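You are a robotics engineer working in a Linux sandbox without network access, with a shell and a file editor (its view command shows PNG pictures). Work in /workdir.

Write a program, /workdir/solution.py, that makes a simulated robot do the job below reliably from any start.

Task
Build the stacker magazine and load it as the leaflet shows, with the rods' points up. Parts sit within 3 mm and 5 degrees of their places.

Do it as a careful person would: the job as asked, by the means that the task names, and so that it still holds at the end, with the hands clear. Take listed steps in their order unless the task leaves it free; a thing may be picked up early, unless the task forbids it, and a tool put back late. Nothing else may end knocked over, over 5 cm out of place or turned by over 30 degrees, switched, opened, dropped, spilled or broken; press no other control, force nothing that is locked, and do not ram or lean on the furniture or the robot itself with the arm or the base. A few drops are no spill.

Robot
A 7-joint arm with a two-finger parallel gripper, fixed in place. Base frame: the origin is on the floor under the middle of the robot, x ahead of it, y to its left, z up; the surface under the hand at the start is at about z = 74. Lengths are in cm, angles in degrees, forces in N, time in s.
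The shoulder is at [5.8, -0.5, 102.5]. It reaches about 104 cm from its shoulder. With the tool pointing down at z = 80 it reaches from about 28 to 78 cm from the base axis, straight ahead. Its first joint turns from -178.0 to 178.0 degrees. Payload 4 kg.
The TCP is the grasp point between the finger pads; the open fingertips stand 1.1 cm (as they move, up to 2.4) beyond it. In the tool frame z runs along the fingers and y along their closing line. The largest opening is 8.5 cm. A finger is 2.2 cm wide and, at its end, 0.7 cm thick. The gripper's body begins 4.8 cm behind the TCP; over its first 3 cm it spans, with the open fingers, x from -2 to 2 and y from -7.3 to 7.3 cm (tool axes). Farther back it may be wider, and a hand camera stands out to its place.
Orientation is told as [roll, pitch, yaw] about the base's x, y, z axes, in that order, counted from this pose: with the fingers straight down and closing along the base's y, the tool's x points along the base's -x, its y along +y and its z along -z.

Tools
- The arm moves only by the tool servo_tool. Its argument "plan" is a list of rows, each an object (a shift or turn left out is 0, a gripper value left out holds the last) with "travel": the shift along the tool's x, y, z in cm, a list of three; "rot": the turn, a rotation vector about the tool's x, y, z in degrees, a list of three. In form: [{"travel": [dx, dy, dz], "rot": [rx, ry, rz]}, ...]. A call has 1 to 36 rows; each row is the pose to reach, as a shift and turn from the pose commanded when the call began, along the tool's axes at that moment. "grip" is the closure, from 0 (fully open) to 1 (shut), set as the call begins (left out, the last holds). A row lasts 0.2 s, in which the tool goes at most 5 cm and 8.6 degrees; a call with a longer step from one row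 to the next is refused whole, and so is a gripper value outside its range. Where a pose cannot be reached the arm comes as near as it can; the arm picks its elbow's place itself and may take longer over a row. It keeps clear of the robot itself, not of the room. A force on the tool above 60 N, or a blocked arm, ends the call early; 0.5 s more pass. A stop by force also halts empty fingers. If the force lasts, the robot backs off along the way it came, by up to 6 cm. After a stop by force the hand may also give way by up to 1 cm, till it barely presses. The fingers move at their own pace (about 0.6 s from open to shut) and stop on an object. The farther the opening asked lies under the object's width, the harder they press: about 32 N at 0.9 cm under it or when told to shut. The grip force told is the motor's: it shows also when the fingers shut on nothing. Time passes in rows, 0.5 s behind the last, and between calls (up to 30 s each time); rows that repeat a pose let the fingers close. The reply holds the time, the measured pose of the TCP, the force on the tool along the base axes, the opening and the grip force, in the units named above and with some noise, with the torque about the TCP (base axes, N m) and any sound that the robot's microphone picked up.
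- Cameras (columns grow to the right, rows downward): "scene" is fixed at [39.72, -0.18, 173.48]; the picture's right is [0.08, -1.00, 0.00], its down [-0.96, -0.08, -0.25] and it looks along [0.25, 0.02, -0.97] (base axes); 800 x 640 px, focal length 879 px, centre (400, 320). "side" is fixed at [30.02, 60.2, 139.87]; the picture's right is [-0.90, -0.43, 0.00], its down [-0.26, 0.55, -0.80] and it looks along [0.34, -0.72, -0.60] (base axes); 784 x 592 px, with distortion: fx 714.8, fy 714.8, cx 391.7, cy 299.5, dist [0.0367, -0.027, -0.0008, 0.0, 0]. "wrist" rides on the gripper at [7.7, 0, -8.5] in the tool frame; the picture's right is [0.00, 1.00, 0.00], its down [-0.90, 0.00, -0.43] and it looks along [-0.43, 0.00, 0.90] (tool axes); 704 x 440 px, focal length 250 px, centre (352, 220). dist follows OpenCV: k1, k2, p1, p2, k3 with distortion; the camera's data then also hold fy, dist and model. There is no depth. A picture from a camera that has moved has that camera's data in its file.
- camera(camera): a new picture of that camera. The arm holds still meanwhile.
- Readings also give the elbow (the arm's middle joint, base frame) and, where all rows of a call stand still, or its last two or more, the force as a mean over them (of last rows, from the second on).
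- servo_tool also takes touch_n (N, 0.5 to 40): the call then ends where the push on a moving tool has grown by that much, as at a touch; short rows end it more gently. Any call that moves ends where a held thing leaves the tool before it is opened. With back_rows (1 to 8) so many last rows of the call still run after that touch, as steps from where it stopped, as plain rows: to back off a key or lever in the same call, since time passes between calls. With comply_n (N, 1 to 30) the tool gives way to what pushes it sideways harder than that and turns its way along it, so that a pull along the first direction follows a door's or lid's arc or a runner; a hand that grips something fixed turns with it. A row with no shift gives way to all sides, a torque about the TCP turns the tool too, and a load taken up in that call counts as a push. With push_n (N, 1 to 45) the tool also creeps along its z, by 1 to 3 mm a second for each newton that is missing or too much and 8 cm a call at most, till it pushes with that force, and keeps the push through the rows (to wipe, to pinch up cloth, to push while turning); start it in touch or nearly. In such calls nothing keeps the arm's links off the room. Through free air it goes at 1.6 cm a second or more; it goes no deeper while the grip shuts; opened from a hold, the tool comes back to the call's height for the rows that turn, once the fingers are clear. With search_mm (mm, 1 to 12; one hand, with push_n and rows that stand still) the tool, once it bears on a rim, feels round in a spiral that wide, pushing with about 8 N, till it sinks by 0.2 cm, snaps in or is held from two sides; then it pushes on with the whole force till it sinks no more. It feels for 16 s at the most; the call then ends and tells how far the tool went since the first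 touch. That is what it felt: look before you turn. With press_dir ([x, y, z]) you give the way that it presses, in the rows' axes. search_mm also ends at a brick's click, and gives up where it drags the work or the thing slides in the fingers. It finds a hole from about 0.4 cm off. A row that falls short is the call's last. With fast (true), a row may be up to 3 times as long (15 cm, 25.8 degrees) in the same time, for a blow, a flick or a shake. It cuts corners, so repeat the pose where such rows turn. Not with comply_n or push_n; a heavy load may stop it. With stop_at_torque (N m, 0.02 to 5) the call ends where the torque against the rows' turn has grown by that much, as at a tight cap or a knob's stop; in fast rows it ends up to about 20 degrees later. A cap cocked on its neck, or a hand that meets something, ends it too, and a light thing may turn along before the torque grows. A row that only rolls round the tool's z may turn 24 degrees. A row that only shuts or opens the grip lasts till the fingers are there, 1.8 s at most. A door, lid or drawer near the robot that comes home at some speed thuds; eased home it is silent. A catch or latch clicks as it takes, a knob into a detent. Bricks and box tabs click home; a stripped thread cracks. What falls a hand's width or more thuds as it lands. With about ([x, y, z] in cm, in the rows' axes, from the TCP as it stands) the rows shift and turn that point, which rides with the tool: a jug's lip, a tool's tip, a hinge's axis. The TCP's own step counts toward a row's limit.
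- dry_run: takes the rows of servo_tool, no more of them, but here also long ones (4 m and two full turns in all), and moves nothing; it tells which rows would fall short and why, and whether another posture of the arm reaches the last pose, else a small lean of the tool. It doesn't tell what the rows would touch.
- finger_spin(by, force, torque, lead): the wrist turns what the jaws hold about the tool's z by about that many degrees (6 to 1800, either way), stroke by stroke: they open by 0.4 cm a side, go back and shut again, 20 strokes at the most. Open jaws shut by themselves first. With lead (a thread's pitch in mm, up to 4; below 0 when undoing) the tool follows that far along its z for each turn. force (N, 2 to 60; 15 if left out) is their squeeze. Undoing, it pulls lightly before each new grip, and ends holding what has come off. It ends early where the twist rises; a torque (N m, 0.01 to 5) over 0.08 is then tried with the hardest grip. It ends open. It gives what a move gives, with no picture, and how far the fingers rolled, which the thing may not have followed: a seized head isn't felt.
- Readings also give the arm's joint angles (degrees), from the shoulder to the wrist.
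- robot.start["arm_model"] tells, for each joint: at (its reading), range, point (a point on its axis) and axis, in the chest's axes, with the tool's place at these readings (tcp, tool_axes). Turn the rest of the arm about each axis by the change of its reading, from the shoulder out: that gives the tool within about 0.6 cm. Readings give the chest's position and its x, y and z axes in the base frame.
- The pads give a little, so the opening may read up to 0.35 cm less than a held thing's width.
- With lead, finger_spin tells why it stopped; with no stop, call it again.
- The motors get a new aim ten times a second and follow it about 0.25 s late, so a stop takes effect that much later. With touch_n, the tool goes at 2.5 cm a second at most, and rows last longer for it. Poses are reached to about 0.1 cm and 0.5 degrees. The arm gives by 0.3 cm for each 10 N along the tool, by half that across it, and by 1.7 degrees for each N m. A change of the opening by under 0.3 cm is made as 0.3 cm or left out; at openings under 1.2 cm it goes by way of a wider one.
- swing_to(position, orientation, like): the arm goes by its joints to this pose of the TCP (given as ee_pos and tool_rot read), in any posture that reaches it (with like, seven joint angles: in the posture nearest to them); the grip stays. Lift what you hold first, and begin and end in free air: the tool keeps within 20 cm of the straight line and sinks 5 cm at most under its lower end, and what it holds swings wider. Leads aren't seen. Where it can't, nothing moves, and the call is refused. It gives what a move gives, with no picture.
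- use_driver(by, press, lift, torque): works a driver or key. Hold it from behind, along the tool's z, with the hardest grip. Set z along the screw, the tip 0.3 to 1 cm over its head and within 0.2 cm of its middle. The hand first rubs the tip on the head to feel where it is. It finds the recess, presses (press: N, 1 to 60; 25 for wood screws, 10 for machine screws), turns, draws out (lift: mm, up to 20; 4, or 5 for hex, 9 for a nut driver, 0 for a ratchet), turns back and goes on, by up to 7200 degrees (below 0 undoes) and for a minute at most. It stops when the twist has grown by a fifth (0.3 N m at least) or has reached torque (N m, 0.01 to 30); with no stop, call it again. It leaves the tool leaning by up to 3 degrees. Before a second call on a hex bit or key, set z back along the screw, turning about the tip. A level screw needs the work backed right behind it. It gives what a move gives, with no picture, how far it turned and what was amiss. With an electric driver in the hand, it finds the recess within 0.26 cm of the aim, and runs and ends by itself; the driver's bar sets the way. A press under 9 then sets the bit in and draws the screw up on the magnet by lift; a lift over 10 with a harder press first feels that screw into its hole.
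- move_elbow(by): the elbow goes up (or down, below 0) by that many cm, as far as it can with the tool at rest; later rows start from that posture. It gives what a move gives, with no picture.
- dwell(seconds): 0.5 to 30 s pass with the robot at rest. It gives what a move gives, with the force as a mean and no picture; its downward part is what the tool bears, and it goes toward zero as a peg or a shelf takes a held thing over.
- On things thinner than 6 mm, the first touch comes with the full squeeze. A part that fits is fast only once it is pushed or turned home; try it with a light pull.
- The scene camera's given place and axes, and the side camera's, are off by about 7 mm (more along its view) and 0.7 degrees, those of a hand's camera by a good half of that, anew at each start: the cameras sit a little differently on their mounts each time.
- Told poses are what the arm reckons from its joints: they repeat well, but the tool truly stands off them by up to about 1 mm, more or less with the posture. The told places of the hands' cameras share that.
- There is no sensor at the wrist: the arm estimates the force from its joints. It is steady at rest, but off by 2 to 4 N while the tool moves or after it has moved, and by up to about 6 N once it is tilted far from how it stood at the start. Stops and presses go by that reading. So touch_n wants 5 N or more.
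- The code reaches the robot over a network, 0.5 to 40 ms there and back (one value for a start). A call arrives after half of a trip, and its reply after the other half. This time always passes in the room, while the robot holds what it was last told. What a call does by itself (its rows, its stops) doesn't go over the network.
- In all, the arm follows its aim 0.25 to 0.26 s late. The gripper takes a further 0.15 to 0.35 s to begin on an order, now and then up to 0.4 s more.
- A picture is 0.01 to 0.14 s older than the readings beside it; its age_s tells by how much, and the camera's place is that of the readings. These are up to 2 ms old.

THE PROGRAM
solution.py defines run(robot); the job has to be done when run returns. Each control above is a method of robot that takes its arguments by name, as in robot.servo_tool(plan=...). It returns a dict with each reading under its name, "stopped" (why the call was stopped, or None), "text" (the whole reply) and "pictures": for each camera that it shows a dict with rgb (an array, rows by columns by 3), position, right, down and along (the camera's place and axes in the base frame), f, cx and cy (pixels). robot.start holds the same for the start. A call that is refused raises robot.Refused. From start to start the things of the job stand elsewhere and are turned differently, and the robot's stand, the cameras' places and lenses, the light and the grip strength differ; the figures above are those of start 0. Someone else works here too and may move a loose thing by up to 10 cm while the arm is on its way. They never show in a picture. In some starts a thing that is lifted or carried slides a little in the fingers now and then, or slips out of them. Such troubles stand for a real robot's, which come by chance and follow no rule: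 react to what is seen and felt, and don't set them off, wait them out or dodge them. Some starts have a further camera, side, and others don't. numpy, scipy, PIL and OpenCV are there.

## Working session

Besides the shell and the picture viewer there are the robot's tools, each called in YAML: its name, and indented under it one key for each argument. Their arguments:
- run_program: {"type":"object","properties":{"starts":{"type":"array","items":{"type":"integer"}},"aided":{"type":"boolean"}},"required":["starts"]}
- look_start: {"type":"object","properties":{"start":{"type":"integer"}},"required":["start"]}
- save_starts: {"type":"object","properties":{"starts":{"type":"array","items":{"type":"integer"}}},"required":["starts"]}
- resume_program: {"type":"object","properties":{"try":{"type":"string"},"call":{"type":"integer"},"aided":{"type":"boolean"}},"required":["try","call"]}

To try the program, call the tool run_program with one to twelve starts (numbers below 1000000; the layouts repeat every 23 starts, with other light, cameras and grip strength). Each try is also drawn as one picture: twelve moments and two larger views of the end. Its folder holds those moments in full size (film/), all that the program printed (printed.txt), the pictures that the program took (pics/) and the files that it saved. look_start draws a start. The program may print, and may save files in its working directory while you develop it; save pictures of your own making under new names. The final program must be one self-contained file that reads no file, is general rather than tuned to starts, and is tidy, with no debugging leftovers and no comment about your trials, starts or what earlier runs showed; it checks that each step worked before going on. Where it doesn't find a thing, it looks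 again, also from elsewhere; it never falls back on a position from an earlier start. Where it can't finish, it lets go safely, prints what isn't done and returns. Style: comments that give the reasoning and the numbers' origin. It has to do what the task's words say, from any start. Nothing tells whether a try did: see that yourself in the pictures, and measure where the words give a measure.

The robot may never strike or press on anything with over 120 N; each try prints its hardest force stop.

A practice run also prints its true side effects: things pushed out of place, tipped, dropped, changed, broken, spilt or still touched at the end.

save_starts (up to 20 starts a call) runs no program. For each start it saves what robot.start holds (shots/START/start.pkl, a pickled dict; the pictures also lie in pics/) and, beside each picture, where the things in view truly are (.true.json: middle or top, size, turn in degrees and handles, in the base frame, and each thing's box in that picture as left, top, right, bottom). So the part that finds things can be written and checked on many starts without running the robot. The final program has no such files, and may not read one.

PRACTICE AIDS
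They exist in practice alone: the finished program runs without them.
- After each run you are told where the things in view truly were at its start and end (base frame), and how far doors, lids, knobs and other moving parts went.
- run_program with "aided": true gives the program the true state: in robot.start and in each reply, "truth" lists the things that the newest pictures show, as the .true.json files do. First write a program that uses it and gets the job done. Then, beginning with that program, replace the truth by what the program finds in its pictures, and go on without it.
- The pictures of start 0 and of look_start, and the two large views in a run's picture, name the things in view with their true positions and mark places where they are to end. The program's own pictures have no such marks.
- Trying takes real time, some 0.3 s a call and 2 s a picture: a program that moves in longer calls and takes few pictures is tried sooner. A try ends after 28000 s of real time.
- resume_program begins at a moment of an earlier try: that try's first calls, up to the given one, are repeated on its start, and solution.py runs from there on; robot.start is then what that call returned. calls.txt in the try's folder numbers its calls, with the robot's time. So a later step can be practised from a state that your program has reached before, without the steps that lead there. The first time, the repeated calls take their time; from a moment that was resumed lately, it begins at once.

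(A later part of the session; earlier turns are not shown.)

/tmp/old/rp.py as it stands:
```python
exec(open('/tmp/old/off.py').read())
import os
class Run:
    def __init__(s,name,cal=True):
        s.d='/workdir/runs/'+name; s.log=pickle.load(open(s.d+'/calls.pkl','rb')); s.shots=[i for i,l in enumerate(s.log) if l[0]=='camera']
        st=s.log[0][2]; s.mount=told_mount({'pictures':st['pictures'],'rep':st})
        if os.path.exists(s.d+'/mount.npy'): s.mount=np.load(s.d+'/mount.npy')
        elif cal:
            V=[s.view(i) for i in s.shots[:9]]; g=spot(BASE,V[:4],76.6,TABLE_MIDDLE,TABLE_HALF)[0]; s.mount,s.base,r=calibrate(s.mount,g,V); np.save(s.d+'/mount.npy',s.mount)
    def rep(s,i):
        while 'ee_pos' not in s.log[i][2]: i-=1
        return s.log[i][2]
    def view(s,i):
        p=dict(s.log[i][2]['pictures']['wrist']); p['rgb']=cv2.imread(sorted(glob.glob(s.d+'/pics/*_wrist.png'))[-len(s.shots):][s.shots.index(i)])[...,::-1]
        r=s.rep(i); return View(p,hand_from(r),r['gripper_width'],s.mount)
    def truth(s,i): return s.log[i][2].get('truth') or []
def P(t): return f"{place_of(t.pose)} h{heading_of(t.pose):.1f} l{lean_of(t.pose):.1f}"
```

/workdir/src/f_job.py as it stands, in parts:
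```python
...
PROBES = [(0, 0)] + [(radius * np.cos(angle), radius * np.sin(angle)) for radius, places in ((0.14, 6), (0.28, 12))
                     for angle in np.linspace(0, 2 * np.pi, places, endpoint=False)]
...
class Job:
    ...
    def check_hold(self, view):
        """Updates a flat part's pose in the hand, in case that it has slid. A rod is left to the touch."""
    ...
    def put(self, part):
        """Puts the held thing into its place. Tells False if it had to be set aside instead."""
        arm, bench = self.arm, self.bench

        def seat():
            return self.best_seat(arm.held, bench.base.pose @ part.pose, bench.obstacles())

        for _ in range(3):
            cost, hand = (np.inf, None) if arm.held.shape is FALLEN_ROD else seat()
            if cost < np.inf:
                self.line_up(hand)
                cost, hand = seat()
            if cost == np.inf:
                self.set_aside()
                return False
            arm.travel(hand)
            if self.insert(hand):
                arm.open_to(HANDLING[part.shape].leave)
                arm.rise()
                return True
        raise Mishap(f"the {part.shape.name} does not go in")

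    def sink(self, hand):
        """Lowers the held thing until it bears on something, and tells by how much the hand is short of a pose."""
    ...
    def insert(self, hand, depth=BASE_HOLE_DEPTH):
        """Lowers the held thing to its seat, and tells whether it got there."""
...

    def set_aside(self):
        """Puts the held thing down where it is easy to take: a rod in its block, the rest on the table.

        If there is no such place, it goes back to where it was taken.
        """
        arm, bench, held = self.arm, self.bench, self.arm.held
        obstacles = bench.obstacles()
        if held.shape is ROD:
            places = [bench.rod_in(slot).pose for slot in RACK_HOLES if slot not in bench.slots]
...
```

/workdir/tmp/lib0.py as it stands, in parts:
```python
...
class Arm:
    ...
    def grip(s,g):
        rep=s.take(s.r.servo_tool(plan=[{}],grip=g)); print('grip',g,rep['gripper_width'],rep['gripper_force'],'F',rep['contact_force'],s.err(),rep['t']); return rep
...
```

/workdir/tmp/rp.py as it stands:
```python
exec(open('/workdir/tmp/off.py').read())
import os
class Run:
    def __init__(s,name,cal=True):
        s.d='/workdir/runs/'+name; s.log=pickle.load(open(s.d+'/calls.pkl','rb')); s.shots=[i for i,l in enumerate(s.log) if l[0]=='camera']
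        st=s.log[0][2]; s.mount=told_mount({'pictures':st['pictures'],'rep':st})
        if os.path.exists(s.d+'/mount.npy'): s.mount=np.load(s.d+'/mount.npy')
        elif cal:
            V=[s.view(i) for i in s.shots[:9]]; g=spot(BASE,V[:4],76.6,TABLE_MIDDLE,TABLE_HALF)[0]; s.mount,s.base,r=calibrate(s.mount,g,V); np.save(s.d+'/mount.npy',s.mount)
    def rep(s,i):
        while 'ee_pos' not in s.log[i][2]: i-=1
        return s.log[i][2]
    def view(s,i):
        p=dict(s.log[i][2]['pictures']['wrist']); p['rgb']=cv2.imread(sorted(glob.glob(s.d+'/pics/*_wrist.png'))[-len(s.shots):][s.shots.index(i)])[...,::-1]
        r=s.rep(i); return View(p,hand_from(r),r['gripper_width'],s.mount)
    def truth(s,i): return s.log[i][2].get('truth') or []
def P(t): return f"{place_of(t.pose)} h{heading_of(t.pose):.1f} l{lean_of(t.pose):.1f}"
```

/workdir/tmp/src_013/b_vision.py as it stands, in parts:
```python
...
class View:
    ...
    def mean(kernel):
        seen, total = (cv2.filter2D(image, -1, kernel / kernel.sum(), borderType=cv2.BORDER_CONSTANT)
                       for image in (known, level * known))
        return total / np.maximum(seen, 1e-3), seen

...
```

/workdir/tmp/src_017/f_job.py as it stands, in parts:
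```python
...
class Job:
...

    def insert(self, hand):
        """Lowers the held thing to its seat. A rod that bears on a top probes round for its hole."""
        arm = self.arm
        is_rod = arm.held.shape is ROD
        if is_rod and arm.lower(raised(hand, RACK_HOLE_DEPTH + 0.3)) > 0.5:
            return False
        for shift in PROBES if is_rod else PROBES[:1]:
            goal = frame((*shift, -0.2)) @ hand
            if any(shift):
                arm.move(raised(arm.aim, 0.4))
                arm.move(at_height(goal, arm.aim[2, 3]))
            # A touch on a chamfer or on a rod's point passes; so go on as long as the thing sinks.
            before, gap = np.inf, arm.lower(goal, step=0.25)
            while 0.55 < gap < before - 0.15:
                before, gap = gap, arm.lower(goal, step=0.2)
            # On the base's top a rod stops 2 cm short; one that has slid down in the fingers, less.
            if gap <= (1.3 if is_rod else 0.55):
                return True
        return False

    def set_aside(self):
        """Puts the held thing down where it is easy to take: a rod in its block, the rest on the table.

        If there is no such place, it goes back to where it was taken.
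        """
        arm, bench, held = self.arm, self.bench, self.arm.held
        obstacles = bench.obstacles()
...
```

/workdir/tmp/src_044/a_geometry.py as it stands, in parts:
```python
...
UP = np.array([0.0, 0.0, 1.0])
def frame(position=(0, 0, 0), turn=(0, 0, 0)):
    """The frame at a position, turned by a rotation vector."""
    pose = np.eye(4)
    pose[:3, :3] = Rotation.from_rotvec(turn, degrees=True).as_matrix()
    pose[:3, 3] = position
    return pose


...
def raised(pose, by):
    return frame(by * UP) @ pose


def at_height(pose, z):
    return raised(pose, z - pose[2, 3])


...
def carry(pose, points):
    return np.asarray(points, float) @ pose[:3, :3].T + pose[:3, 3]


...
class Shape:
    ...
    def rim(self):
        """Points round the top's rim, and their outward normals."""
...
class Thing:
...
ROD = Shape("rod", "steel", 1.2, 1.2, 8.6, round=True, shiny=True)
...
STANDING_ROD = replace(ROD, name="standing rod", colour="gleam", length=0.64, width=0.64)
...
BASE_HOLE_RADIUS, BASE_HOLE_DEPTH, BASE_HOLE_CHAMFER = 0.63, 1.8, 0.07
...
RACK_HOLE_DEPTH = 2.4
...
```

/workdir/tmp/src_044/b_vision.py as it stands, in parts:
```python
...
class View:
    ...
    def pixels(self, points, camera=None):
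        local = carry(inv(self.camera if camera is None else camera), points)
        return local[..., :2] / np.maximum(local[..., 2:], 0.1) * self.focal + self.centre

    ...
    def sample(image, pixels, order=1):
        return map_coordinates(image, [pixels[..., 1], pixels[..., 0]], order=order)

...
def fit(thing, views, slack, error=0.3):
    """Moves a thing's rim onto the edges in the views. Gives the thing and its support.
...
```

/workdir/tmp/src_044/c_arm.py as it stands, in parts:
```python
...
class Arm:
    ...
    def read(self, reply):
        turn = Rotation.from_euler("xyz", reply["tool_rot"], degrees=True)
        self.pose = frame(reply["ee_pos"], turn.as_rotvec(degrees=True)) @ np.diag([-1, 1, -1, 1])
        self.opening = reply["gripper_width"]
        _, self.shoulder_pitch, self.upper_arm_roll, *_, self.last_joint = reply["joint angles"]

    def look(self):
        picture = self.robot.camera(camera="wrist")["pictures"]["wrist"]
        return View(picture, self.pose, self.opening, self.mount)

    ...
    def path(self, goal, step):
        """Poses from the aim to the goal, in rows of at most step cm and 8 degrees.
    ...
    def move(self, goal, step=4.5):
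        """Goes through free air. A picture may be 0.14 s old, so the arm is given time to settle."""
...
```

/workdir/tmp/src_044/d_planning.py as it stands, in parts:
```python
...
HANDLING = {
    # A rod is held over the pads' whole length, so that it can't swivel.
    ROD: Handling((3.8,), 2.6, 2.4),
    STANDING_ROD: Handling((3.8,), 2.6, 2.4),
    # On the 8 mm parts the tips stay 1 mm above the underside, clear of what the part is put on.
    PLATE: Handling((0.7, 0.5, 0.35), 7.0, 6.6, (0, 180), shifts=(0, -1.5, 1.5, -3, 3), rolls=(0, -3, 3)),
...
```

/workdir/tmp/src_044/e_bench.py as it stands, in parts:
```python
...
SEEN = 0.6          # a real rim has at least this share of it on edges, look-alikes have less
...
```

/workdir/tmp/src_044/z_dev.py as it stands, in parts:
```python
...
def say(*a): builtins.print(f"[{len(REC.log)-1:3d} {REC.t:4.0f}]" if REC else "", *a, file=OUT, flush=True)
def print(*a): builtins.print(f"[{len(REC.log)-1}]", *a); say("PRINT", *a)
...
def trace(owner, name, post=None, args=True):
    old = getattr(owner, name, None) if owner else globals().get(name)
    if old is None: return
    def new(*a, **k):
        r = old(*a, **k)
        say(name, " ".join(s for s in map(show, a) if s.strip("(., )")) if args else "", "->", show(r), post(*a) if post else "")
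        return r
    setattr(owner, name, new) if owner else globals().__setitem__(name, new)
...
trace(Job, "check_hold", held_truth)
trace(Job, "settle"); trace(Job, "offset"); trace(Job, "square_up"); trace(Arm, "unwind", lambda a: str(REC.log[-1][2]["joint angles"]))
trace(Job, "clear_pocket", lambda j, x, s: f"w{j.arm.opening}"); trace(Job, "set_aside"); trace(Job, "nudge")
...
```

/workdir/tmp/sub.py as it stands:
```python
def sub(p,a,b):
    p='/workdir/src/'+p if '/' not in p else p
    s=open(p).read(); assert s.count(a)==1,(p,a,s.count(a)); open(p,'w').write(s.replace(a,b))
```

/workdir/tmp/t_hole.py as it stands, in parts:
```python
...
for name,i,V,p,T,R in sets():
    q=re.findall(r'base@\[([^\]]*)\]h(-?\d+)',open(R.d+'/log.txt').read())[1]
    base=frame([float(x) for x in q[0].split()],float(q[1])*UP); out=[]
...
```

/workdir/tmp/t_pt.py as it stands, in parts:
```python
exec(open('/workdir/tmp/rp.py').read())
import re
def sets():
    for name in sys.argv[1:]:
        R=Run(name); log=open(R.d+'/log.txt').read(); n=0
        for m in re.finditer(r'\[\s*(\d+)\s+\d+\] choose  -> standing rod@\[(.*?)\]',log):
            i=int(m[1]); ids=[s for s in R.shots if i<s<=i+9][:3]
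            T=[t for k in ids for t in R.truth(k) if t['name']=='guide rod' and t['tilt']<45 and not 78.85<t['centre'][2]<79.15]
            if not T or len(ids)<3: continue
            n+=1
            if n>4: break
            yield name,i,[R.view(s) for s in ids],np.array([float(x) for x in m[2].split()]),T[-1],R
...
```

```bash
cd /workdir; cat src/c_arm.py src/d_planning.py
```

```text
# --------------------------------------------------------------------------------------------
# Moving
# --------------------------------------------------------------------------------------------

class Mishap(Exception):
    """A step went wrong in a way that a fresh look and another try may mend."""


class Unfinished(Exception):
    """The job can't go on."""


CLEAR_Z = 84.5      # 1.1 cm over the points of the seated rods, the tallest things on the table
# A swing by the joints strays by up to 20 cm; from these places that meets neither table nor leaflet.
HOMES = ((44, 0, 106), (40, -18, 108), (40, 18, 108))


def lifted(hand, held=None):
    """The hand raised until it, and the thing that it holds, pass over the rods."""
    points = corners(hand_blocks(0.0 if held is None else held.shape.width) + [CAMERA_BLOCK])
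    if held is not None:
        # It should pass even if it slides down to the last centimetre of the fingers.
        slide = max(0.0, fingertip(held.shape.width) - held.pose[2, 3] - 1.1)
        points = np.r_[points, carry(held.pose, held.shape.hull() - slide * UP)]
    return raised(hand, max(0.0, CLEAR_Z - carry(hand, points)[:, 2].min()))


class Arm:
    """Takes the hand to poses in the base frame, and keeps track of what it holds."""

    def __init__(self, robot):
        self.robot = robot
        self.held = None        # a Thing in the hand's frame
        self.is_shut = False
        self.read(robot.start)
        self.aim = self.pose    # the commanded pose, from which a call's rows count
        picture = robot.start["pictures"]["wrist"]
        camera = frame(picture["position"])
        camera[:3, :3] = np.transpose([picture[axis] for axis in ("right", "down", "along")])
        self.mount = inv(self.pose) @ camera

    def read(self, reply):
        turn = Rotation.from_euler("xyz", reply["tool_rot"], degrees=True)
        self.pose = frame(reply["ee_pos"], turn.as_rotvec(degrees=True)) @ np.diag([-1, 1, -1, 1])
        self.opening = reply["gripper_width"]
        _, self.shoulder_pitch, self.upper_arm_roll, *_, self.last_joint = reply["joint angles"]

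    def look(self):
        picture = self.robot.camera(camera="wrist")["pictures"]["wrist"]
        return View(picture, self.pose, self.opening, self.mount)

    def lookout(self, point):
        """The hand with its camera straight above a point, and its tips at least 1 cm higher than that."""
        return lifted(hand_over(carry(frame(point, outwards(point) * UP), (-self.mount[0, 3], 0, 3.6))))

    def servo(self, poses, **options):
        """Runs one call through these poses. Tells whether it was stopped early."""
        steps = [inv(self.aim) @ pose for pose in poses]
        reply = self.robot.servo_tool(plan=[{"travel": place_of(step).tolist(), "rot": turn_of(step).tolist()}
                                            for step in steps], **options)
        self.read(reply)
        stopped = bool(reply["stopped"]) or norm(place_of(self.pose) - place_of(poses[-1])) > 1.0
        self.aim = self.pose if stopped else poses[-1]
        if self.held and self.opening < self.held.shape.width - 0.6:
            name, self.held = self.held.shape.name, None
            raise Mishap(f"the {name} slipped out of the fingers")
        return stopped

    def unwind(self):
        """Swings the arm into its plain posture, with the elbow on top, if it is far from that.

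        With the shoulder turned backwards or sideways, the first joint soon runs out of range.
        """
        if self.shoulder_pitch > 0 and abs(self.upper_arm_roll) < 60:
            return
        for home, twist in product(HOMES, np.copysign(90, self.last_joint) * np.array((1, -1))):
            heading = outwards(home) + twist
            with suppress(self.robot.Refused):
                self.read(self.robot.swing_to(position=list(home), orientation=[0, 0, float(wrapped(heading - 180))],
                                              like=[float(outwards(home)), 15, 0, 90, 0, 75, float(twist)]))
                self.aim = self.pose
                return

    def path(self, goal, step):
        """Poses from the aim to the goal, in rows of at most step cm and 8 degrees.

        The hand turns the way that keeps the last joint in range. The wrist, not the TCP, goes
        straight over the table, so that all poses between two reachable ones are reachable too.
        """
        start = self.aim
        twist = self.last_joint + wrapped(twist_of(start) - self.last_joint)
        turn = twist_of(goal) + bearing_of(goal) - twist - bearing_of(start)
        lean = turn_of(inv(frame(turn=turn * UP) @ start) @ goal)

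        def pose_at(share):
            pose = frame(turn=share * turn * UP) @ start @ frame(turn=share * lean)
            pose[:3, 3] += (1 - share) * wrist_of(start) + share * wrist_of(goal) - wrist_of(pose)
            return at_height(pose, (1 - share) * start[2, 3] + share * goal[2, 3])

        for rows in count(1):
            poses = [pose_at(share) for share in np.linspace(0, 1, rows + 1)]
            if rows * 8 >= abs(turn) + norm(lean) and all(
                    norm(place_of(a) - place_of(b)) <= step for a, b in zip(poses, poses[1:])):
                return poses[1:]

    def follow(self, goal, step, rest=0, **options):
        """Goes to the goal and rests there for so many rows, unless it is stopped. Tells whether it was."""
        poses = self.path(goal, step) + [goal] * rest
        # A call has 36 rows at most, and its turn has to stay under half a circle.
        per_call = 36 if abs(twist_of(goal) - self.last_joint) < 60 else 20
        return any(self.servo(poses[first:first + per_call], **options)
                   for first in range(0, len(poses), per_call))

    def move(self, goal, step=4.5):
        """Goes through free air. A picture may be 0.14 s old, so the arm is given time to settle."""
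        if self.follow(goal, step, rest=2):
            raise Mishap("the arm was stopped on its way")
        # After a stop the commanded pose is known only roughly. Readings in free air scatter
        # round it by up to 1 mm and 0.4 degrees; each of them draws the estimate a little closer,
        # and at least that close.
        error = inv(self.aim) @ self.pose
        self.aim = self.aim @ frame(*(miss - np.clip(0.75 * miss, -scatter, scatter)
                                      for miss, scatter in ((place_of(error), 0.1), (turn_of(error), 0.4))))

    def lower(self, goal, step=0.5, touch=8.0):
        """Goes down to the goal or to a touch. Tells how far above the goal the hand ended."""
        if self.follow(goal, step, touch_n=touch):
            self.aim = at_height(goal, self.pose[2, 3])
        return self.pose[2, 3] - goal[2, 3]

    def rise(self, step=3.0):
        goal = lifted(self.aim, self.held)
        if goal[2, 3] > self.aim[2, 3] + 0.3:
            self.move(goal, step)

    def travel(self, goal):
        """Goes up clear of everything, and over to the goal or the place above it."""
        self.rise()
        goal = lifted(goal, self.held)
        poses = self.path(goal, 4.5)
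        halfway = poses[len(poses) // 2]
        if lifted(halfway, self.held)[2, 3] > halfway[2, 3] + 0.5:     # a turn swings something down
            self.move(lifted(halfway, self.held))
        self.move(goal)

    def approach(self, goal, thing):
        """Like travel, but it also passes over a thing that leans up higher than the rods."""
        excess = thing.summit()[2] + 1.1 - CLEAR_Z
        for hand in (self.aim, goal) if excess > 0.3 else ():
            self.travel(within_reach(raised(lifted(hand), excess)))
        self.travel(goal)

    def open_to(self, opening):
        self.held, self.is_shut = None, opening == 0
        self.servo([self.aim], grip=1 - opening / FULL_OPENING)

# --------------------------------------------------------------------------------------------
# Choosing how to hold a part
# --------------------------------------------------------------------------------------------

@dataclass(frozen=True)
class Handling:
    depths: tuple       # how far the fingertips go below the part's top, best first
    take: float         # the opening on the way down to the part
    leave: float        # the opening that lets it go between the rods
    headings: tuple = tuple(range(0, 360, 15))
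    pitches: tuple = (0, 10, 20, 30, 40)
    shifts: tuple = (0,)
    rolls: tuple = (0,)


HANDLING = {
    # A rod is held over the pads' whole length, so that it can't swivel.
    ROD: Handling((3.8,), 2.6, 2.4),
    STANDING_ROD: Handling((3.8,), 2.6, 2.4),
    # On the 8 mm parts the tips stay 1 mm above the underside, clear of what the part is put on.
    PLATE: Handling((0.7, 0.5, 0.35), 7.0, 6.6, (0, 180), shifts=(0, -1.5, 1.5, -3, 3), rolls=(0, -3, 3)),
    DISC: Handling((0.7, 0.5), 6.6, 6.0),
    SLUG: Handling((1.3,), 6.8, 6.0),
    FALLEN_ROD: Handling((0.85,), 2.0, 2.0, (0, 180), shifts=(0, -1, 1, -2, 2, -3, 3, -4, 4), rolls=(0, -8, 8)),
    # The hand takes it slantwise behind its point, and stands it up by leaning the other way.
    LAID_OUT_ROD: Handling((1.1,), 2.0, 2.0, (0,), pitches=(50,), shifts=(-1.8,))}


def grips(shape):
    """Ways to hold a part, as (cost, the hand's pose in the part's frame).

    The hand is best upright, in the middle and deep. Pitching it brings the wrist nearer to the
    shoulder; the part then sits towards the fingertips' lower corner.
    """
    ways = HANDLING[shape]
    for heading, pitch, depth, shift, roll in product(ways.headings, ways.pitches, ways.depths,
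                                                      ways.shifts, ways.rolls):
        to_corner = 0.02 * pitch
        sunk = depth - (1.1 - to_corner) * np.sin(np.radians(pitch))
        yield (0.12 * pitch + 0.4 * abs(shift) + 8 * (ways.depths[0] - depth) + 0.7 * abs(roll),
               frame((shift, 0, -sunk), (roll, 0, 0)) @ hand_at((0, 0, 0), heading, pitch)
               @ frame((to_corner, 0, -fingertip(shape.width))))


def solid(thing):
    """Points over a thing's top and down its sides, to the table."""
    top = carry(thing.pose, thing.shape.top())
    rim = carry(thing.pose, thing.shape.rim()[0])
    return np.concatenate([top] + [rim - depth * UP for depth in np.arange(0, top[:, 2].max() - TABLE_Z, 0.7)])


def clearance(hand, opening, obstacles):
    """The least gap between the hand and the obstacles' points.

    The points go down to the table, so this holds for the hand's way down from above too.
    """
    ranges = np.sort(hand_blocks(opening) + [CAMERA_BLOCK, WRIST_BLOCK], axis=-1)
    points = carry(inv(hand), obstacles)
    points = points[(abs(points[:, :2]) < 12).all(axis=1)][:, None]
    outside = np.maximum(np.maximum(ranges[..., 0] - points, points - ranges[..., 1]), 0)
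    return norm(outside, axis=-1).min(initial=np.inf)


def awkwardness(hand, held, opening, obstacles, table_z):
    """The cost of a pose at which the fingers have this opening or hold a thing; infinite where it won't do."""
    if not (in_reach(hand) and in_reach(lifted(hand, held))):
        return np.inf
    openings = (opening, held.shape.width) if held else (opening,)
    if min(carry(hand, corners(hand_blocks(w) + [CAMERA_BLOCK]))[:, 2].min() for w in openings) < table_z:
        return np.inf
    gap = min(clearance(hand, w, obstacles) for w in openings)
    return np.inf if gap < 0.25 else 2 * max(0.0, 1 - gap) ** 2 + 0.003 * abs(twist_of(hand))


def grip_options(thing, obstacles, table_z):
    """The grips for which there is room, cheapest first."""
    options = [(cost + awkwardness(thing.pose @ grip, Thing(thing.shape, inv(grip)), HANDLING[thing.shape].take,
                                   obstacles, table_z), grip) for cost, grip in grips(thing.shape)]
    return sorted((option for option in options if option[0] < np.inf), key=lambda option: option[0])


def overlap(thing, obstacles):
    """How many of the obstacles' points lie in a thing or over it."""
    x, y, z = carry(inv(thing.pose), obstacles).T
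    return np.count_nonzero((thing.shape.outside(x, y) < -0.25) & (z > 0.5 - thing.shape.height))


def settled(thing, obstacles, table_z):
    """The thing lying level on whatever is under its middle."""
    under = obstacles[norm(obstacles[:, :2] - thing.pose[:2, 3], axis=1) < 0.4, 2]
    top = under.max(initial=table_z) + thing.shape.height
    return Thing(thing.shape, frame((*thing.pose[:2, 3], top), heading_of(thing.pose) * UP))


def drags(shape):
    """Ways to drag a part, shortest first: its shifts cm by cm. A rod goes only lengthwise, or it would roll."""
    for length, heading in product((2, 4, 6, 9, 12, 15), range(0, 360, 180 if shape is FALLEN_ROD else 45)):
        yield [frame(carry(frame(turn=heading * UP), (x, 0, 0))) for x in range(length + 1)]


def presses(shape):
    """Poses, in a part's frame, in which the shut fingers bear on its top."""
    spots = product((0, -2, 2, -3.2, 3.2, -4.2, 4.2), (0, -0.6, 0.6)) if shape is FALLEN_ROD else [(0, 0)]
    for (x, y), pitch, heading in product(spots, (0, 10, -10, 20, -20), range(0, 360, 90)):
        yield hand_at((x, y, 0), heading, pitch) @ frame((0, 0, -fingertip(0.0)))


def seats(shape, place):
    """All poses in which a part sits in a place; it may be turned about its own axis."""
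    return [place @ frame(turn=turn * UP) for turn in range(0, 360, 15 if shape.round else 180)]
```

```bash
cd /workdir; cat tmp/off.py; ls runs | sed 's/_start.*//' | sort | uniq -c | tail -25 | tr '\n' ' '; cat > tmp/ds_slide.py <<'E'
exec(open('/workdir/tmp/rp.py').read())
import re
D=[]
for d in sorted(glob.glob('/workdir/runs/0[34]*_start*')):
    name=os.path.basename(d)
    if not os.path.exists(d+'/calls.pkl') or not os.path.exists(d+'/mount.npy'): continue
    try: R=Run(name)
    except Exception as e: continue
    lines=open(d+'/log.txt').read().split('\n')
    for k,l in enumerate(lines):
        m=re.match(r'\[\s*(\d+).*check_hold.*held \[([^\]]*)\]',l)
        if not m: continue
        i=int(m[1]); p=np.array(m[2].split(),float)
        if abs(R.rep(i)['gripper_width']-1.2)>0.15: continue
        nxt=[x for x in lines[k+1:k+4] if 'insert' in x]
        if not nxt: continue
        zs=re.findall(r'\[\s*([-\d.]+)\s+([-\d.]+)\s+([-\d.]+)\s*\]',nxt[0]); j=int(re.match(r'\[\s*(\d+)',nxt[0])[1])
        gap=float(zs[-1][2])-float(zs[0][2])
        D.append((name,i,p,gap,j-i))
pickle.dump(D,open('/workdir/tmp/ds_slide.pkl','wb'))
print(len(D))
for x in D:
    if x[3]>0.3 or x[4]>5: print(x)
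E
python tmp/ds_slide.py
```

```text
import os,sys,pickle,glob,json,time,numpy as np,cv2
np.set_printoptions(suppress=True,precision=2,linewidth=170)
src=''.join(open(f).read() for f in sorted(glob.glob(os.environ.get("SRC","/workdir/src")+"/[a-f]_*.py")))
import types
S=types.ModuleType('S'); sys.modules['S']=S; exec(compile(src,'S','exec'),S.__dict__)
globals().update({k:v for k,v in S.__dict__.items() if not k.startswith('__')})
def hand_from(rep):
    p=frame(rep['ee_pos']); p[:3,:3]=Rotation.from_euler('xyz',rep['tool_rot'],degrees=True).as_matrix()@np.diag([-1,1,-1]); return p
def told_mount(l):
    p=l['pictures']['wrist']; c=frame(p['position']); c[:3,:3]=np.transpose([p[a] for a in('right','down','along')]); return inv(hand_from(l['rep']))@c
def views_of(log,mount=None):
    log=[l for l in log if 'wrist' in l['pictures']]
    if mount is None: mount=told_mount(log[0])
    return [View(l['pictures']['wrist'],hand_from(l['rep']),l['rep']['gripper_width'],mount) for l in log]
def draw(view,things,sc=2,mask=False):
    im=view.rgb[...,::-1].copy()
    if mask: im[...,2]+=60*(1-view.clear)
    im=cv2.resize(np.clip(im,0,255).astype('u1'),None,fx=sc,fy=sc,interpolation=cv2.INTER_CUBIC)
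    for t in things:
        for u in view.pixels(carry(t.pose,view.rim(t)[0])):
            if abs(u).max()<2000: cv2.circle(im,tuple(np.round((u+.5)*sc-.5).astype(int)),1,(255,0,255),-1)
    return im
      4 020       6 021       1 022       1 023       4 024       1 025       1 026       1 027       1 028      10 029      12 030       1 031       2 033       5 034       4 035       4 036      12 037       6 038       6 039       6 040       1 041       1 042       1 043       4 044      12 045 338
('035_start2010', 116, array([ 0.03,  0.  , -1.33]), 0.029999999999986926, 11)
('037_start2992', 136, array([-0.01,  0.  , -1.3 ]), 2.289999999999992, 4)
('040_start2991', 35, array([-0.  ,  0.  , -1.33]), 2.530000000000001, 4)
('044_start2004', 145, array([ 0.47,  0.  , -1.13]), 0.04999999999999716, 20)
('044_start3002', 167, array([-0.03,  0.  , -1.27]), 2.7900000000000063, 5)
('045_start4007', 115, array([-0.04,  0.  , -1.32]), -0.1700000000000017, 36)
('045_start4010', 34, array([ 0.06,  0.  , -1.35]), 2.2900000000000063, 4)
('045_start4012', 94, array([ 0.45,  0.  , -1.09]), -0.0799999999999983, 35)
```

```bash
cd /workdir; cat > tmp/t_slide.py <<'E'
exec(open('/workdir/tmp/rp.py').read())
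D=pickle.load(open('/workdir/tmp/ds_slide.pkl','rb'))
fix={('045_start4007',115):2.0,('045_start4012',94):2.03}
def flatness(point, view):
    """contrast of a dot against the ring round it, best within 3 mm"""
    shifts=np.arange(-0.3,0.31,0.05)
    places=point+np.array(list(product(shifts,shifts,[0])))
    rings=[view.pixels(places[:,None]+r*ROD.rim()[1][::4]) for r in (0.2,0.44)]
    flat,cone=(view.sample(view.colours['gleam'],ring) for ring in rings)
    return np.minimum(flat-cone,0.3).mean(axis=1).max()
Rs={}; out=[]
for name,i,p,gap,n in D:
    if name not in Rs: Rs={name:Run(name)}
    try: v=Rs[name].view(i)
    except Exception as e: continue
    s=fix.get((name,i),gap if gap>0.5 else 0)
    pt=carry(v.hand,p)
    r=[]
    for d in (0,1.8,-1.8):
        q=pt-(s+d)*UP
        r+= [flatness(q,v), fit(Thing(STANDING_ROD,frame(q)),[v],(0.3,0.3,0,0,0,0),0.3)[1]]
    out.append((name,i,s,*r))
    if s or r[0]<r[2]+0.05 or r[1]<r[3]+0.2: print(name,i,round(s,2),np.array(r))
A=np.array([o[3:] for o in out]); print(len(A)); print(np.percentile(A,[0,1,5,50,95,99,100],axis=0))
E
python tmp/t_slide.py
```

```text
033_start1015 34 0 [0.14 0.   0.22 0.14 0.12 0.  ]
033_start1015 54 0 [0.25 0.35 0.23 0.19 0.12 0.  ]
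033_start1015 74 0 [0.25 0.49 0.22 0.   0.14 0.  ]
033_start1031 114 0 [0.24 1.   0.24 0.15 0.18 0.  ]
034_start2004 58 0 [0.14 0.   0.23 0.21 0.08 0.  ]
035_start2001 96 0 [0.11 0.   0.19 0.   0.11 0.  ]
035_start2001 116 0 [0.12 0.   0.19 0.   0.11 0.  ]
035_start2001 136 0 [0.13 0.   0.23 0.51 0.11 0.  ]
035_start2004 36 0 [0.12 0.   0.23 0.29 0.07 0.  ]
035_start2004 77 0 [0.23 0.   0.22 0.1  0.11 0.  ]
035_start2009 96 0 [0.28 0.96 0.23 0.18 0.1  0.  ]
035_start2010 76 0 [0.19 0.63 0.18 0.   0.17 0.  ]
036_start1031 114 0 [0.25 1.   0.23 0.26 0.18 0.  ]
036_start1031 134 0 [0.26 0.94 0.21 0.19 0.2  0.07]
036_start2004 36 0 [0.12 0.   0.23 0.26 0.07 0.  ]
036_start2004 56 0 [0.21 0.   0.23 0.23 0.11 0.  ]
036_start2009 35 0 [0.3  1.   0.25 0.18 0.12 0.  ]
036_start2009 95 0 [0.26 0.98 0.24 0.   0.11 0.  ]
037_start2990 36 0 [0.23 0.86 0.21 0.   0.   0.  ]
037_start2990 118 0 [0.13 0.   0.22 0.2  0.26 0.  ]
037_start2990 138 0 [0.24 0.45 0.22 0.   0.2  0.03]
037_start2992 76 0 [0.23 0.49 0.22 0.28 0.22 0.13]
037_start2992 116 0 [0.26 1.   0.22 0.26 0.   0.  ]
037_start2992 136 2.29 [0.3  1.   0.16 0.   0.26 0.  ]
037_start3001 74 0 [0.19 0.48 0.22 0.28 0.23 0.08]
037_start3001 114 0 [0.27 0.89 0.23 0.27 0.02 0.  ]
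037_start3011 135 0 [0.3  0.84 0.25 0.23 0.   0.  ]
037_start3012 114 0 [0.27 0.97 0.23 0.   0.26 0.  ]
037_start3012 134 0 [0.12 0.   0.24 0.33 0.09 0.  ]
038_start2004 36 0 [0.11 0.   0.23 0.36 0.07 0.  ]
038_start2991 115 0 [0.3  0.54 0.24 0.38 0.   0.  ]
039_start2004 36 0 [0.08 0.   0.21 0.19 0.07 0.  ]
039_start2004 56 0 [0.12 0.   0.24 0.25 0.11 0.  ]
039_start2004 76 0 [0.21 0.11 0.22 0.22 0.1  0.  ]
040_start2004 36 0 [0.12 0.   0.21 0.21 0.07 0.  ]
040_start2004 56 0 [0.23 0.14 0.23 0.18 0.11 0.  ]
040_start2990 36 0 [0.22 0.85 0.2  0.21 0.   0.  ]
040_start2990 77 0 [0.23 0.42 0.22 0.13 0.12 0.  ]
040_start2990 97 0 [0.1  0.   0.22 0.18 0.26 0.  ]
040_start2990 117 0 [0.24 0.32 0.21 0.16 0.17 0.04]
040_start2990 137 0 [0.24 0.48 0.22 0.17 0.16 0.04]
040_start2991 35 2.53 [0.3  1.   0.17 0.   0.1  0.  ]
040_start2999 115 0 [0.26 0.87 0.21 0.   0.09 0.  ]
040_start3012 114 0 [0.27 0.86 0.24 0.22 0.23 0.  ]
040_start3012 134 0 [0.13 0.   0.25 0.51 0.09 0.  ]
044_start2004 36 0 [0.15 0.   0.22 0.26 0.07 0.  ]
044_start3002 167 2.79 [0.08 0.   0.06 0.   0.16 0.51]
045_start4002 94 0 [0.23 0.31 0.21 0.19 0.22 0.  ]
045_start4002 135 0 [0.17 0.   0.21 0.   0.13 0.  ]
045_start4004 75 0 [0.22 0.69 0.19 0.   0.12 0.  ]
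045_start4004 115 0 [0.24 0.91 0.2  0.   0.   0.  ]
045_start4005 34 0 [0.17 0.44 0.23 0.36 0.13 0.  ]
045_start4005 54 0 [0.23 0.37 0.23 0.28 0.13 0.  ]
045_start4005 117 0 [0.26 0.87 0.22 0.17 0.17 0.23]
045_start4007 115 2.0 [0.3  1.   0.16 0.   0.2  0.13]
045_start4008 115 0 [0.1  0.   0.25 0.   0.11 0.  ]
045_start4008 135 0 [0.13 0.   0.25 0.   0.1  0.  ]
045_start4009 116 0 [0.25 0.96 0.21 0.08 0.16 0.05]
045_start4009 159 0 [0.19 0.93 0.24 0.32 0.21 0.  ]
045_start4010 34 2.29 [0.3  1.   0.18 0.   0.12 0.  ]
045_start4012 34 0 [0.16 0.   0.2  0.   0.11 0.  ]
045_start4012 94 2.03 [0.15 0.   0.1  0.   0.11 0.  ]
045_start4012 226 0 [0.11 0.   0.21 0.   0.01 0.  ]
045_start4012 246 0 [0.07 0.   0.16 0.   0.   0.  ]
338
[[0.07 0.   0.   0.   0.   0.  ]
 [0.1  0.   0.   0.   0.   0.  ]
 [0.13 0.   0.07 0.   0.   0.  ]
 [0.3  1.   0.2  0.   0.1  0.  ]
 [0.3  1.   0.24 0.32 0.22 0.14]
 [0.3  1.   0.25 0.4  0.25 0.44]
 [0.3  1.   0.25 0.51 0.26 0.51]]
```

```bash
cd /workdir; cat tmp/sub.py; cat tmp/mkexp.sh; cat tmp/exp_slide.py; cat tmp/exp_short.py; cat build.sh; grep -n "RACK_HOLE_DEPTH\|BASE_HOLE_DEPTH\|PROBES\|SEEN" src/*.py | cut -c1-170
```

```text
def sub(p,a,b):
    p='/workdir/src/'+p if '/' not in p else p
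    s=open(p).read(); assert s.count(a)==1,(p,a,s.count(a)); open(p,'w').write(s.replace(a,b))
#!/bin/sh
cd /workdir; ./build.sh dev; cat $1 >> solution.py; python -m py_compile solution.py

LAST_STEP = 6
SCRIPT = [("slide", 2.4, 0.0), ("slide", 1.7, 0.0), ("stand", "base"), ("slide", 0.0, 0.25), ("stand", "table")]
_take = Job.take
def take(job, part):
    what = SCRIPT.pop(0) if SCRIPT and not [t for t in job.bench.loose if "rod" in t.shape.name] else None
    arm, bench = job.arm, job.bench
    if what and what[0] == "slide":
        old = HANDLING[ROD]; HANDLING[ROD] = replace(old, depths=(3.8 - what[1],))
        try: _take(job, part)
        finally: HANDLING[ROD] = old
        a = RNG.uniform(0, 6.28)
        arm.held.pose = arm.held.pose @ frame((what[2] * np.cos(a), what[2] * np.sin(a), what[1]))
        say("INJ", what)
        return
    _take(job, part)
    if what:
        if what[1] == "table":
            places = sorted(bench.free_places(SLUG), key=lambda p: apart(p, bench.base.pose) + apart(p, bench.rack.pose))
            places = [raised(p, 6.6) for p in places]
        else: places = [bench.base.pose @ frame((x, 0.5, 8.6)) for x in (-9, 9)]
        for p in places:
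            cost, hand = job.best_seat(arm.held, p, bench.obstacles())
            if cost < np.inf: break
        arm.travel(raised(hand, 5)); job.sink(hand); arm.open_to(2.6); arm.move(raised(arm.aim, 8), 2.0)
        say("INJ", what, place_of(p))
        raise Mishap("stood")
Job.take = take
LAST_STEP = 1
#!/bin/sh
cd /workdir; cat src/[a-f]_*.py > solution.py; [ "$1" = dev ] && cat src/z_dev.py >> solution.py; python -m py_compile solution.py && wc -l solution.py
src/a_geometry.py:169:BASE_HOLE_RADIUS, BASE_HOLE_DEPTH, BASE_HOLE_CHAMFER = 0.63, 1.8, 0.07
src/a_geometry.py:171:RACK_HOLE_DEPTH = 2.4
src/e_bench.py:8:SEEN = 0.6          # a real rim has at least this share of it on edges, look-alikes have less
src/e_bench.py:61:            if support > SEEN and is_new and self.is_possible(thing):
src/e_bench.py:86:        if support < SEEN + 0.1 or apart(found.pose, thing.pose) > 0.8:
src/e_bench.py:92:            elif support < SEEN:
src/e_bench.py:184:        return Thing(ROD, self.rack.pose @ frame((*slot, ROD.height - RACK_HOLE_DEPTH)))
src/f_job.py:12:PROBES = [(0, 0)] + [(radius * np.cos(angle), radius * np.sin(angle)) for radius, places in ((0.14, 6), (0.28, 12))
src/f_job.py:20:        yield Thing(ROD, frame((x, y, ROD.height - BASE_HOLE_DEPTH)))
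src/f_job.py:283:            if support > SEEN:
src/f_job.py:337:    def insert(self, hand, depth=BASE_HOLE_DEPTH):
src/f_job.py:357:        return any(probe(shift, top + 0.4) < top - 1.1 for shift in PROBES)
src/f_job.py:382:            self.insert(hand, RACK_HOLE_DEPTH)
src/f_job.py:487:        tips = max(pile + 0.2, ROD.height - BASE_HOLE_DEPTH - 3.8)      # only so much of them fits between the rods
```

```bash
cd /workdir; cp -r src tmp/src_045 2>/dev/null; python - <<'E'
exec(open('tmp/sub.py').read())
s=open('src/f_job.py').read()
a=s.index('    def insert(self, hand, depth=BASE_HOLE_DEPTH):'); b=s.index('    def set_aside(self):')
s=s[:a]+'''    def insert(self, hand):
        """Lowers the held thing to its seat, and tells whether it got there."""
        arm = self.arm
        gap = self.sink(hand)
        if arm.held.shape is not ROD:
            return gap < 0.35
        # A rod stops short if it misses its hole, but also if it is in and has slid down in the
        # fingers. Held by its end it would swivel, so it is lifted again only if it surely hasn't slid.
        if gap < 1.1 or not self.sees_point():
            return gap < HANDLING[ROD].depths[0]

        def probe(shift):
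            goal = frame((*shift, 0)) @ hand
            arm.move(at_height(arm.aim, hand[2, 3] + gap + 0.4))
            arm.move(raised(goal, gap + 0.4))
            return self.sink(goal)

        return any(probe(shift) < gap - 1.1 for shift in PROBES)

    def sees_point(self):
        """Tells whether the held rod's point shows between the pads where it was at the grip."""
        view = self.arm.look()
        point = Thing(STANDING_ROD, view.hand @ self.arm.held.pose)
        return fit(point, [view], (0.3, 0.3, 0, 0, 0, 0))[1] > SEEN

'''+s[b:]
open('src/f_job.py','w').write(s)
sub('f_job.py','self.insert(hand, RACK_HOLE_DEPTH)','self.insert(hand)')
sub('f_job.py','''PROBES = [(0, 0)] + [(radius * np.cos(angle), radius * np.sin(angle)) for radius, places in ((0.14, 6), (0.28, 12))
                     for angle in np.linspace(0, 2 * np.pi, places, endpoint=False)]''','''PROBES = [(radius * np.cos(angle), radius * np.sin(angle)) for radius, places in ((0.14, 6), (0.28, 12))
          for angle in np.linspace(0, 2 * np.pi, places, endpoint=False)]''')
sub('z_dev.py','trace(Job, "settle");','trace(Job, "sees_point"); trace(Job, "settle");')
E
cat > tmp/exp_slide2.py <<'E'

LAST_STEP = 6
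SCRIPT = [(2.0, 0.0), (0.0, 0.22), (1.5, 0.0), (0.0, 0.25), (2.1, 0.0), (0.0, 0.2)]
_take = Job.take
def take(job, part):
    what = SCRIPT.pop(0) if SCRIPT and not [t for t in job.bench.loose if "rod" in t.shape.name] else None
    if not what: return _take(job, part)
    arm = job.arm
    old = HANDLING[ROD]; HANDLING[ROD] = replace(old, depths=(3.8 - what[0],))
    try: _take(job, part)
    finally: HANDLING[ROD] = old
    a = RNG.uniform(0, 6.28)
    arm.held.pose = arm.held.pose @ frame((what[1] * np.cos(a), what[1] * np.sin(a), what[0]))
    say("INJ", what)
Job.take = take
E
sh tmp/mkexp.sh tmp/exp_slide2.py
```

```text
1805 solution.py
```

run_program:
  starts: [4007,4012,2004,4005]

```text
start 4007: the program ran to its end; ended at 297 s after 173 calls; force stops 0; side effects: none; picture: runs/046_start4007/film.png
truly, at the start (base frame, cm): guide rod middle [48.1, 39.6, 78.9], turned -98.0 degrees; guide rod middle [47.5, 35.0, 78.9], turned -98.0 degrees; guide rod middle [46.9, 30.5, 78.9], turned -98.0 degrees; guide rod middle [52.9, 38.9, 78.9], turned -98.0 degrees; guide rod middle [52.2, 34.4, 78.9], turned -98.0 degrees; guide rod middle [51.6, 29.8, 78.9], turned -98.0 degrees; lift plate middle [46.0, 10.7, 75.6], turned -79.0 degrees; sawn slug middle [46.4, -7.3, 75.0], turned -175.0 degrees; sawn slug middle [52.5, -31.2, 75.0], turned 10.0 degrees; spacer disc middle [65.5, -11.3, 75.6], turned -94.0 degrees; sawn slug middle [56.3, -8.7, 75.0], turned -163.0 degrees; sawn slug middle [49.4, -19.3, 75.0], turned 62.0 degrees; spacer disc middle [65.0, -19.6, 75.6], turned -94.0 degrees; rod block middle [49.9, 34.7, 75.5], turned -98.0 degrees
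truly, at the end (base frame, cm): guide rod middle [57.7, 10.0, 79.1], turned -135.0 degrees; guide rod middle [61.3, 10.0, 79.1], turned -90.0 degrees; guide rod middle [61.3, 15.2, 79.1], turned -120.0 degrees; guide rod middle [57.7, 4.8, 79.1], turned -136.0 degrees; guide rod middle [57.7, 15.2, 79.1], turned -136.0 degrees; guide rod middle [61.3, 4.8, 79.1], turned -90.0 degrees; lift plate middle [46.0, 10.7, 75.6], turned -79.0 degrees; sawn slug middle [46.4, -7.3, 75.0], turned -175.0 degrees; sawn slug middle [52.5, -31.2, 75.0], turned 10.0 degrees; spacer disc middle [65.5, -11.3, 75.6], turned -94.0 degrees; sawn slug middle [56.3, -8.7, 75.0], turned -163.0 degrees; sawn slug middle [49.4, -19.3, 75.0], turned 62.0 degrees; spacer disc middle [65.0, -19.6, 75.6], turned -94.0 degrees; magazine base middle [59.5, 10.0, 75.3], turned -90.0 degrees; leaflet middle [86.2, 8.4, 87.3], turned -71.0 degrees; pad rest middle [65.2, -15.4, 74.6], turned -94.0 degrees
[171] The magazine is built and loaded.

start 4012: the program ran to its end; ended at 1785 s after 588 calls; force stops 0; side effects: none; picture: runs/046_start4012/film.png
truly, at the start (base frame, cm): guide rod middle [65.6, 35.5, 78.9], turned -59.0 degrees; guide rod middle [68.0, 31.6, 78.9], turned -59.0 degrees; guide rod middle [70.4, 27.6, 78.9], turned -59.0 degrees; guide rod middle [69.7, 38.0, 78.9], turned -59.0 degrees; guide rod middle [72.1, 34.1, 78.9], turned -59.0 degrees; guide rod middle [74.5, 30.1, 78.9], turned -59.0 degrees; lift plate middle [54.4, 0.8, 75.6], turned -93.0 degrees; sawn slug middle [53.0, 21.3, 75.0], turned -42.0 degrees; sawn slug middle [77.6, 5.7, 75.0], turned -43.0 degrees; spacer disc middle [70.9, -10.5, 75.6], turned -69.0 degrees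; sawn slug middle [44.0, 4.9, 75.0], turned -78.0 degrees; sawn slug middle [60.1, -14.9, 75.0], turned -179.0 degrees; spacer disc middle [73.9, -18.3, 75.6], turned -69.0 degrees; pad rest middle [72.4, -14.4, 74.6], turned -69.0 degrees; magazine base middle [64.5, 10.0, 75.3], turned -90.0 degrees
truly, at the end (base frame, cm): guide rod middle [66.3, 15.2, 79.1], turned -75.0 degrees; guide rod middle [66.3, 10.0, 79.1], turned -13.0 degrees; guide rod middle [66.3, 4.8, 79.1], turned -47.0 degrees; guide rod middle [62.7, 15.2, 79.1], turned -2.0 degrees; guide rod middle [62.0, 9.6, 80.4], turned -42.0 degrees; guide rod middle [74.5, 30.1, 78.9], turned -59.0 degrees; lift plate middle [54.4, 0.8, 75.6], turned -93.0 degrees; sawn slug middle [53.0, 21.3, 75.0], turned -42.0 degrees; sawn slug middle [77.6, 5.7, 75.0], turned -43.0 degrees; spacer disc middle [70.9, -10.5, 75.6], turned -69.0 degrees; sawn slug middle [44.0, 4.9, 75.0], turned -78.0 degrees; sawn slug middle [60.1, -14.9, 75.0], turned -179.0 degrees; spacer disc middle [73.9, -18.3, 75.6], turned -69.0 degrees; magazine base middle [64.5, 10.0, 75.3], turned -90.0 degrees
[112] the rod is not found in its place; looking again
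[178] the rod slipped out of the fingers; looking again
[215] the rod is not found in its place; looking again
[245] the dropped rod is not seen well; looking again
[283] the dropped rod is not seen well; looking again
[321] the dropped rod is not seen well; looking again
[359] the dropped rod is not seen well; looking again
[397] the dropped rod is not seen well; looking again
[435] the dropped rod is not seen well; looking again
[473] the dropped rod is not seen well; looking again
[511] the dropped rod is not seen well; looking again
[549] the dropped rod is not seen well; looking again
[587] the dropped rod is not seen well; looking again
[587] Stopped: a rod could not be fitted. Not fitted: rod, rod.

start 2004: the program ran to its end; ended at 298 s after 167 calls; force stops 0; side effects: none; picture: runs/046_start2004/film.png
truly, at the start (base frame, cm): guide rod middle [56.9, 29.2, 78.9], turned -77.0 degrees; guide rod middle [57.9, 24.7, 78.9], turned -77.0 degrees; guide rod middle [59.0, 20.2, 78.9], turned -77.0 degrees; guide rod middle [61.6, 30.3, 78.9], turned -77.0 degrees; guide rod middle [62.6, 25.8, 78.9], turned -77.0 degrees; guide rod middle [63.7, 21.3, 78.9], turned -77.0 degrees; lift plate middle [63.9, 4.5, 75.6], turned -96.0 degrees; sawn slug middle [53.2, 10.5, 75.0], turned -81.0 degrees; sawn slug middle [65.5, -12.8, 75.0], turned -8.0 degrees; spacer disc middle [77.5, -12.9, 75.6], turned -110.0 degrees; sawn slug middle [87.1, -20.6, 75.0], turned 134.0 degrees; sawn slug middle [65.2, -25.5, 75.0], turned 105.0 degrees; spacer disc middle [74.7, -20.7, 75.6], turned -110.0 degrees; magazine base middle [74.5, 5.0, 75.3], turned -90.0 degrees; pad rest middle [76.1, -16.8, 74.6], turned -110.0 degrees; rod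 block middle [60.3, 25.2, 75.5], turned -77.0 degrees
truly, at the end (base frame, cm): guide rod middle [76.3, -0.2, 79.1], turned -75.0 degrees; guide rod middle [76.3, 5.0, 79.1], turned -120.0 degrees; guide rod middle [76.3, 10.2, 79.1], turned -90.0 degrees; guide rod middle [72.7, -0.2, 79.1], turned -75.0 degrees; guide rod middle [72.7, 5.0, 79.1], turned -105.0 degrees; guide rod middle [72.7, 10.2, 79.1], turned -149.0 degrees; lift plate middle [63.9, 4.5, 75.6], turned -96.0 degrees; sawn slug middle [53.2, 10.5, 75.0], turned -81.0 degrees; sawn slug middle [65.5, -12.8, 75.0], turned -8.0 degrees; spacer disc middle [77.5, -12.9, 75.6], turned -110.0 degrees; sawn slug middle [87.1, -20.6, 75.0], turned 134.0 degrees; sawn slug middle [65.2, -25.5, 75.0], turned 105.0 degrees; spacer disc middle [74.7, -20.7, 75.6], turned -110.0 degrees; magazine base middle [74.5, 5.0, 75.3], turned -90.0 degrees; pad rest middle [76.1, -16.8, 74.6], turned -110.0 degrees; rod block middle [60.3, 25.2, 75.5], turned -77.0 degrees
[165] The magazine is built and loaded.

start 4005: the program ran to its end; ended at 318 s after 185 calls; force stops 0; side effects: none; picture: runs/046_start4005/film.png
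truly, at the start (base frame, cm): guide rod middle [56.9, 29.2, 78.9], turned -77.0 degrees; guide rod middle [57.9, 24.7, 78.9], turned -77.0 degrees; guide rod middle [59.0, 20.2, 78.9], turned -77.0 degrees; guide rod middle [61.6, 30.3, 78.9], turned -77.0 degrees; guide rod middle [62.6, 25.8, 78.9], turned -77.0 degrees; guide rod middle [63.7, 21.3, 78.9], turned -77.0 degrees; lift plate middle [63.9, 4.5, 75.6], turned -96.0 degrees; sawn slug middle [53.2, 10.5, 75.0], turned -81.0 degrees; sawn slug middle [65.5, -12.8, 75.0], turned -8.0 degrees; spacer disc middle [77.5, -12.9, 75.6], turned -110.0 degrees; sawn slug middle [87.1, -20.6, 75.0], turned 134.0 degrees; sawn slug middle [65.2, -25.5, 75.0], turned 105.0 degrees; spacer disc middle [74.7, -20.7, 75.6], turned -110.0 degrees; magazine base middle [74.5, 5.0, 75.3], turned -90.0 degrees
truly, at the end (base frame, cm): guide rod middle [76.3, -0.2, 79.1], turned -74.0 degrees; guide rod middle [76.3, 5.0, 79.1], turned -106.0 degrees; guide rod middle [76.3, 10.2, 79.1], turned -89.0 degrees; guide rod middle [72.7, -0.2, 79.1], turned -104.0 degrees; guide rod middle [72.7, 5.0, 79.1], turned -105.0 degrees; guide rod middle [72.7, 10.2, 79.1], turned -135.0 degrees; lift plate middle [63.9, 4.5, 75.6], turned -96.0 degrees; sawn slug middle [53.2, 10.5, 75.0], turned -81.0 degrees; sawn slug middle [65.5, -12.8, 75.0], turned -8.0 degrees; spacer disc middle [77.5, -12.9, 75.6], turned -110.0 degrees; sawn slug middle [87.1, -20.6, 75.0], turned 134.0 degrees; sawn slug middle [65.2, -25.5, 75.0], turned 105.0 degrees; spacer disc middle [74.7, -20.7, 75.6], turned -110.0 degrees; magazine base middle [74.5, 5.0, 75.3], turned -90.0 degrees; pad rest middle [76.1, -16.8, 74.6], turned -110.0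 degrees; rod block middle [60.3, 25.2, 75.5], turned -77.0 degrees
[183] The magazine is built and loaded.
```

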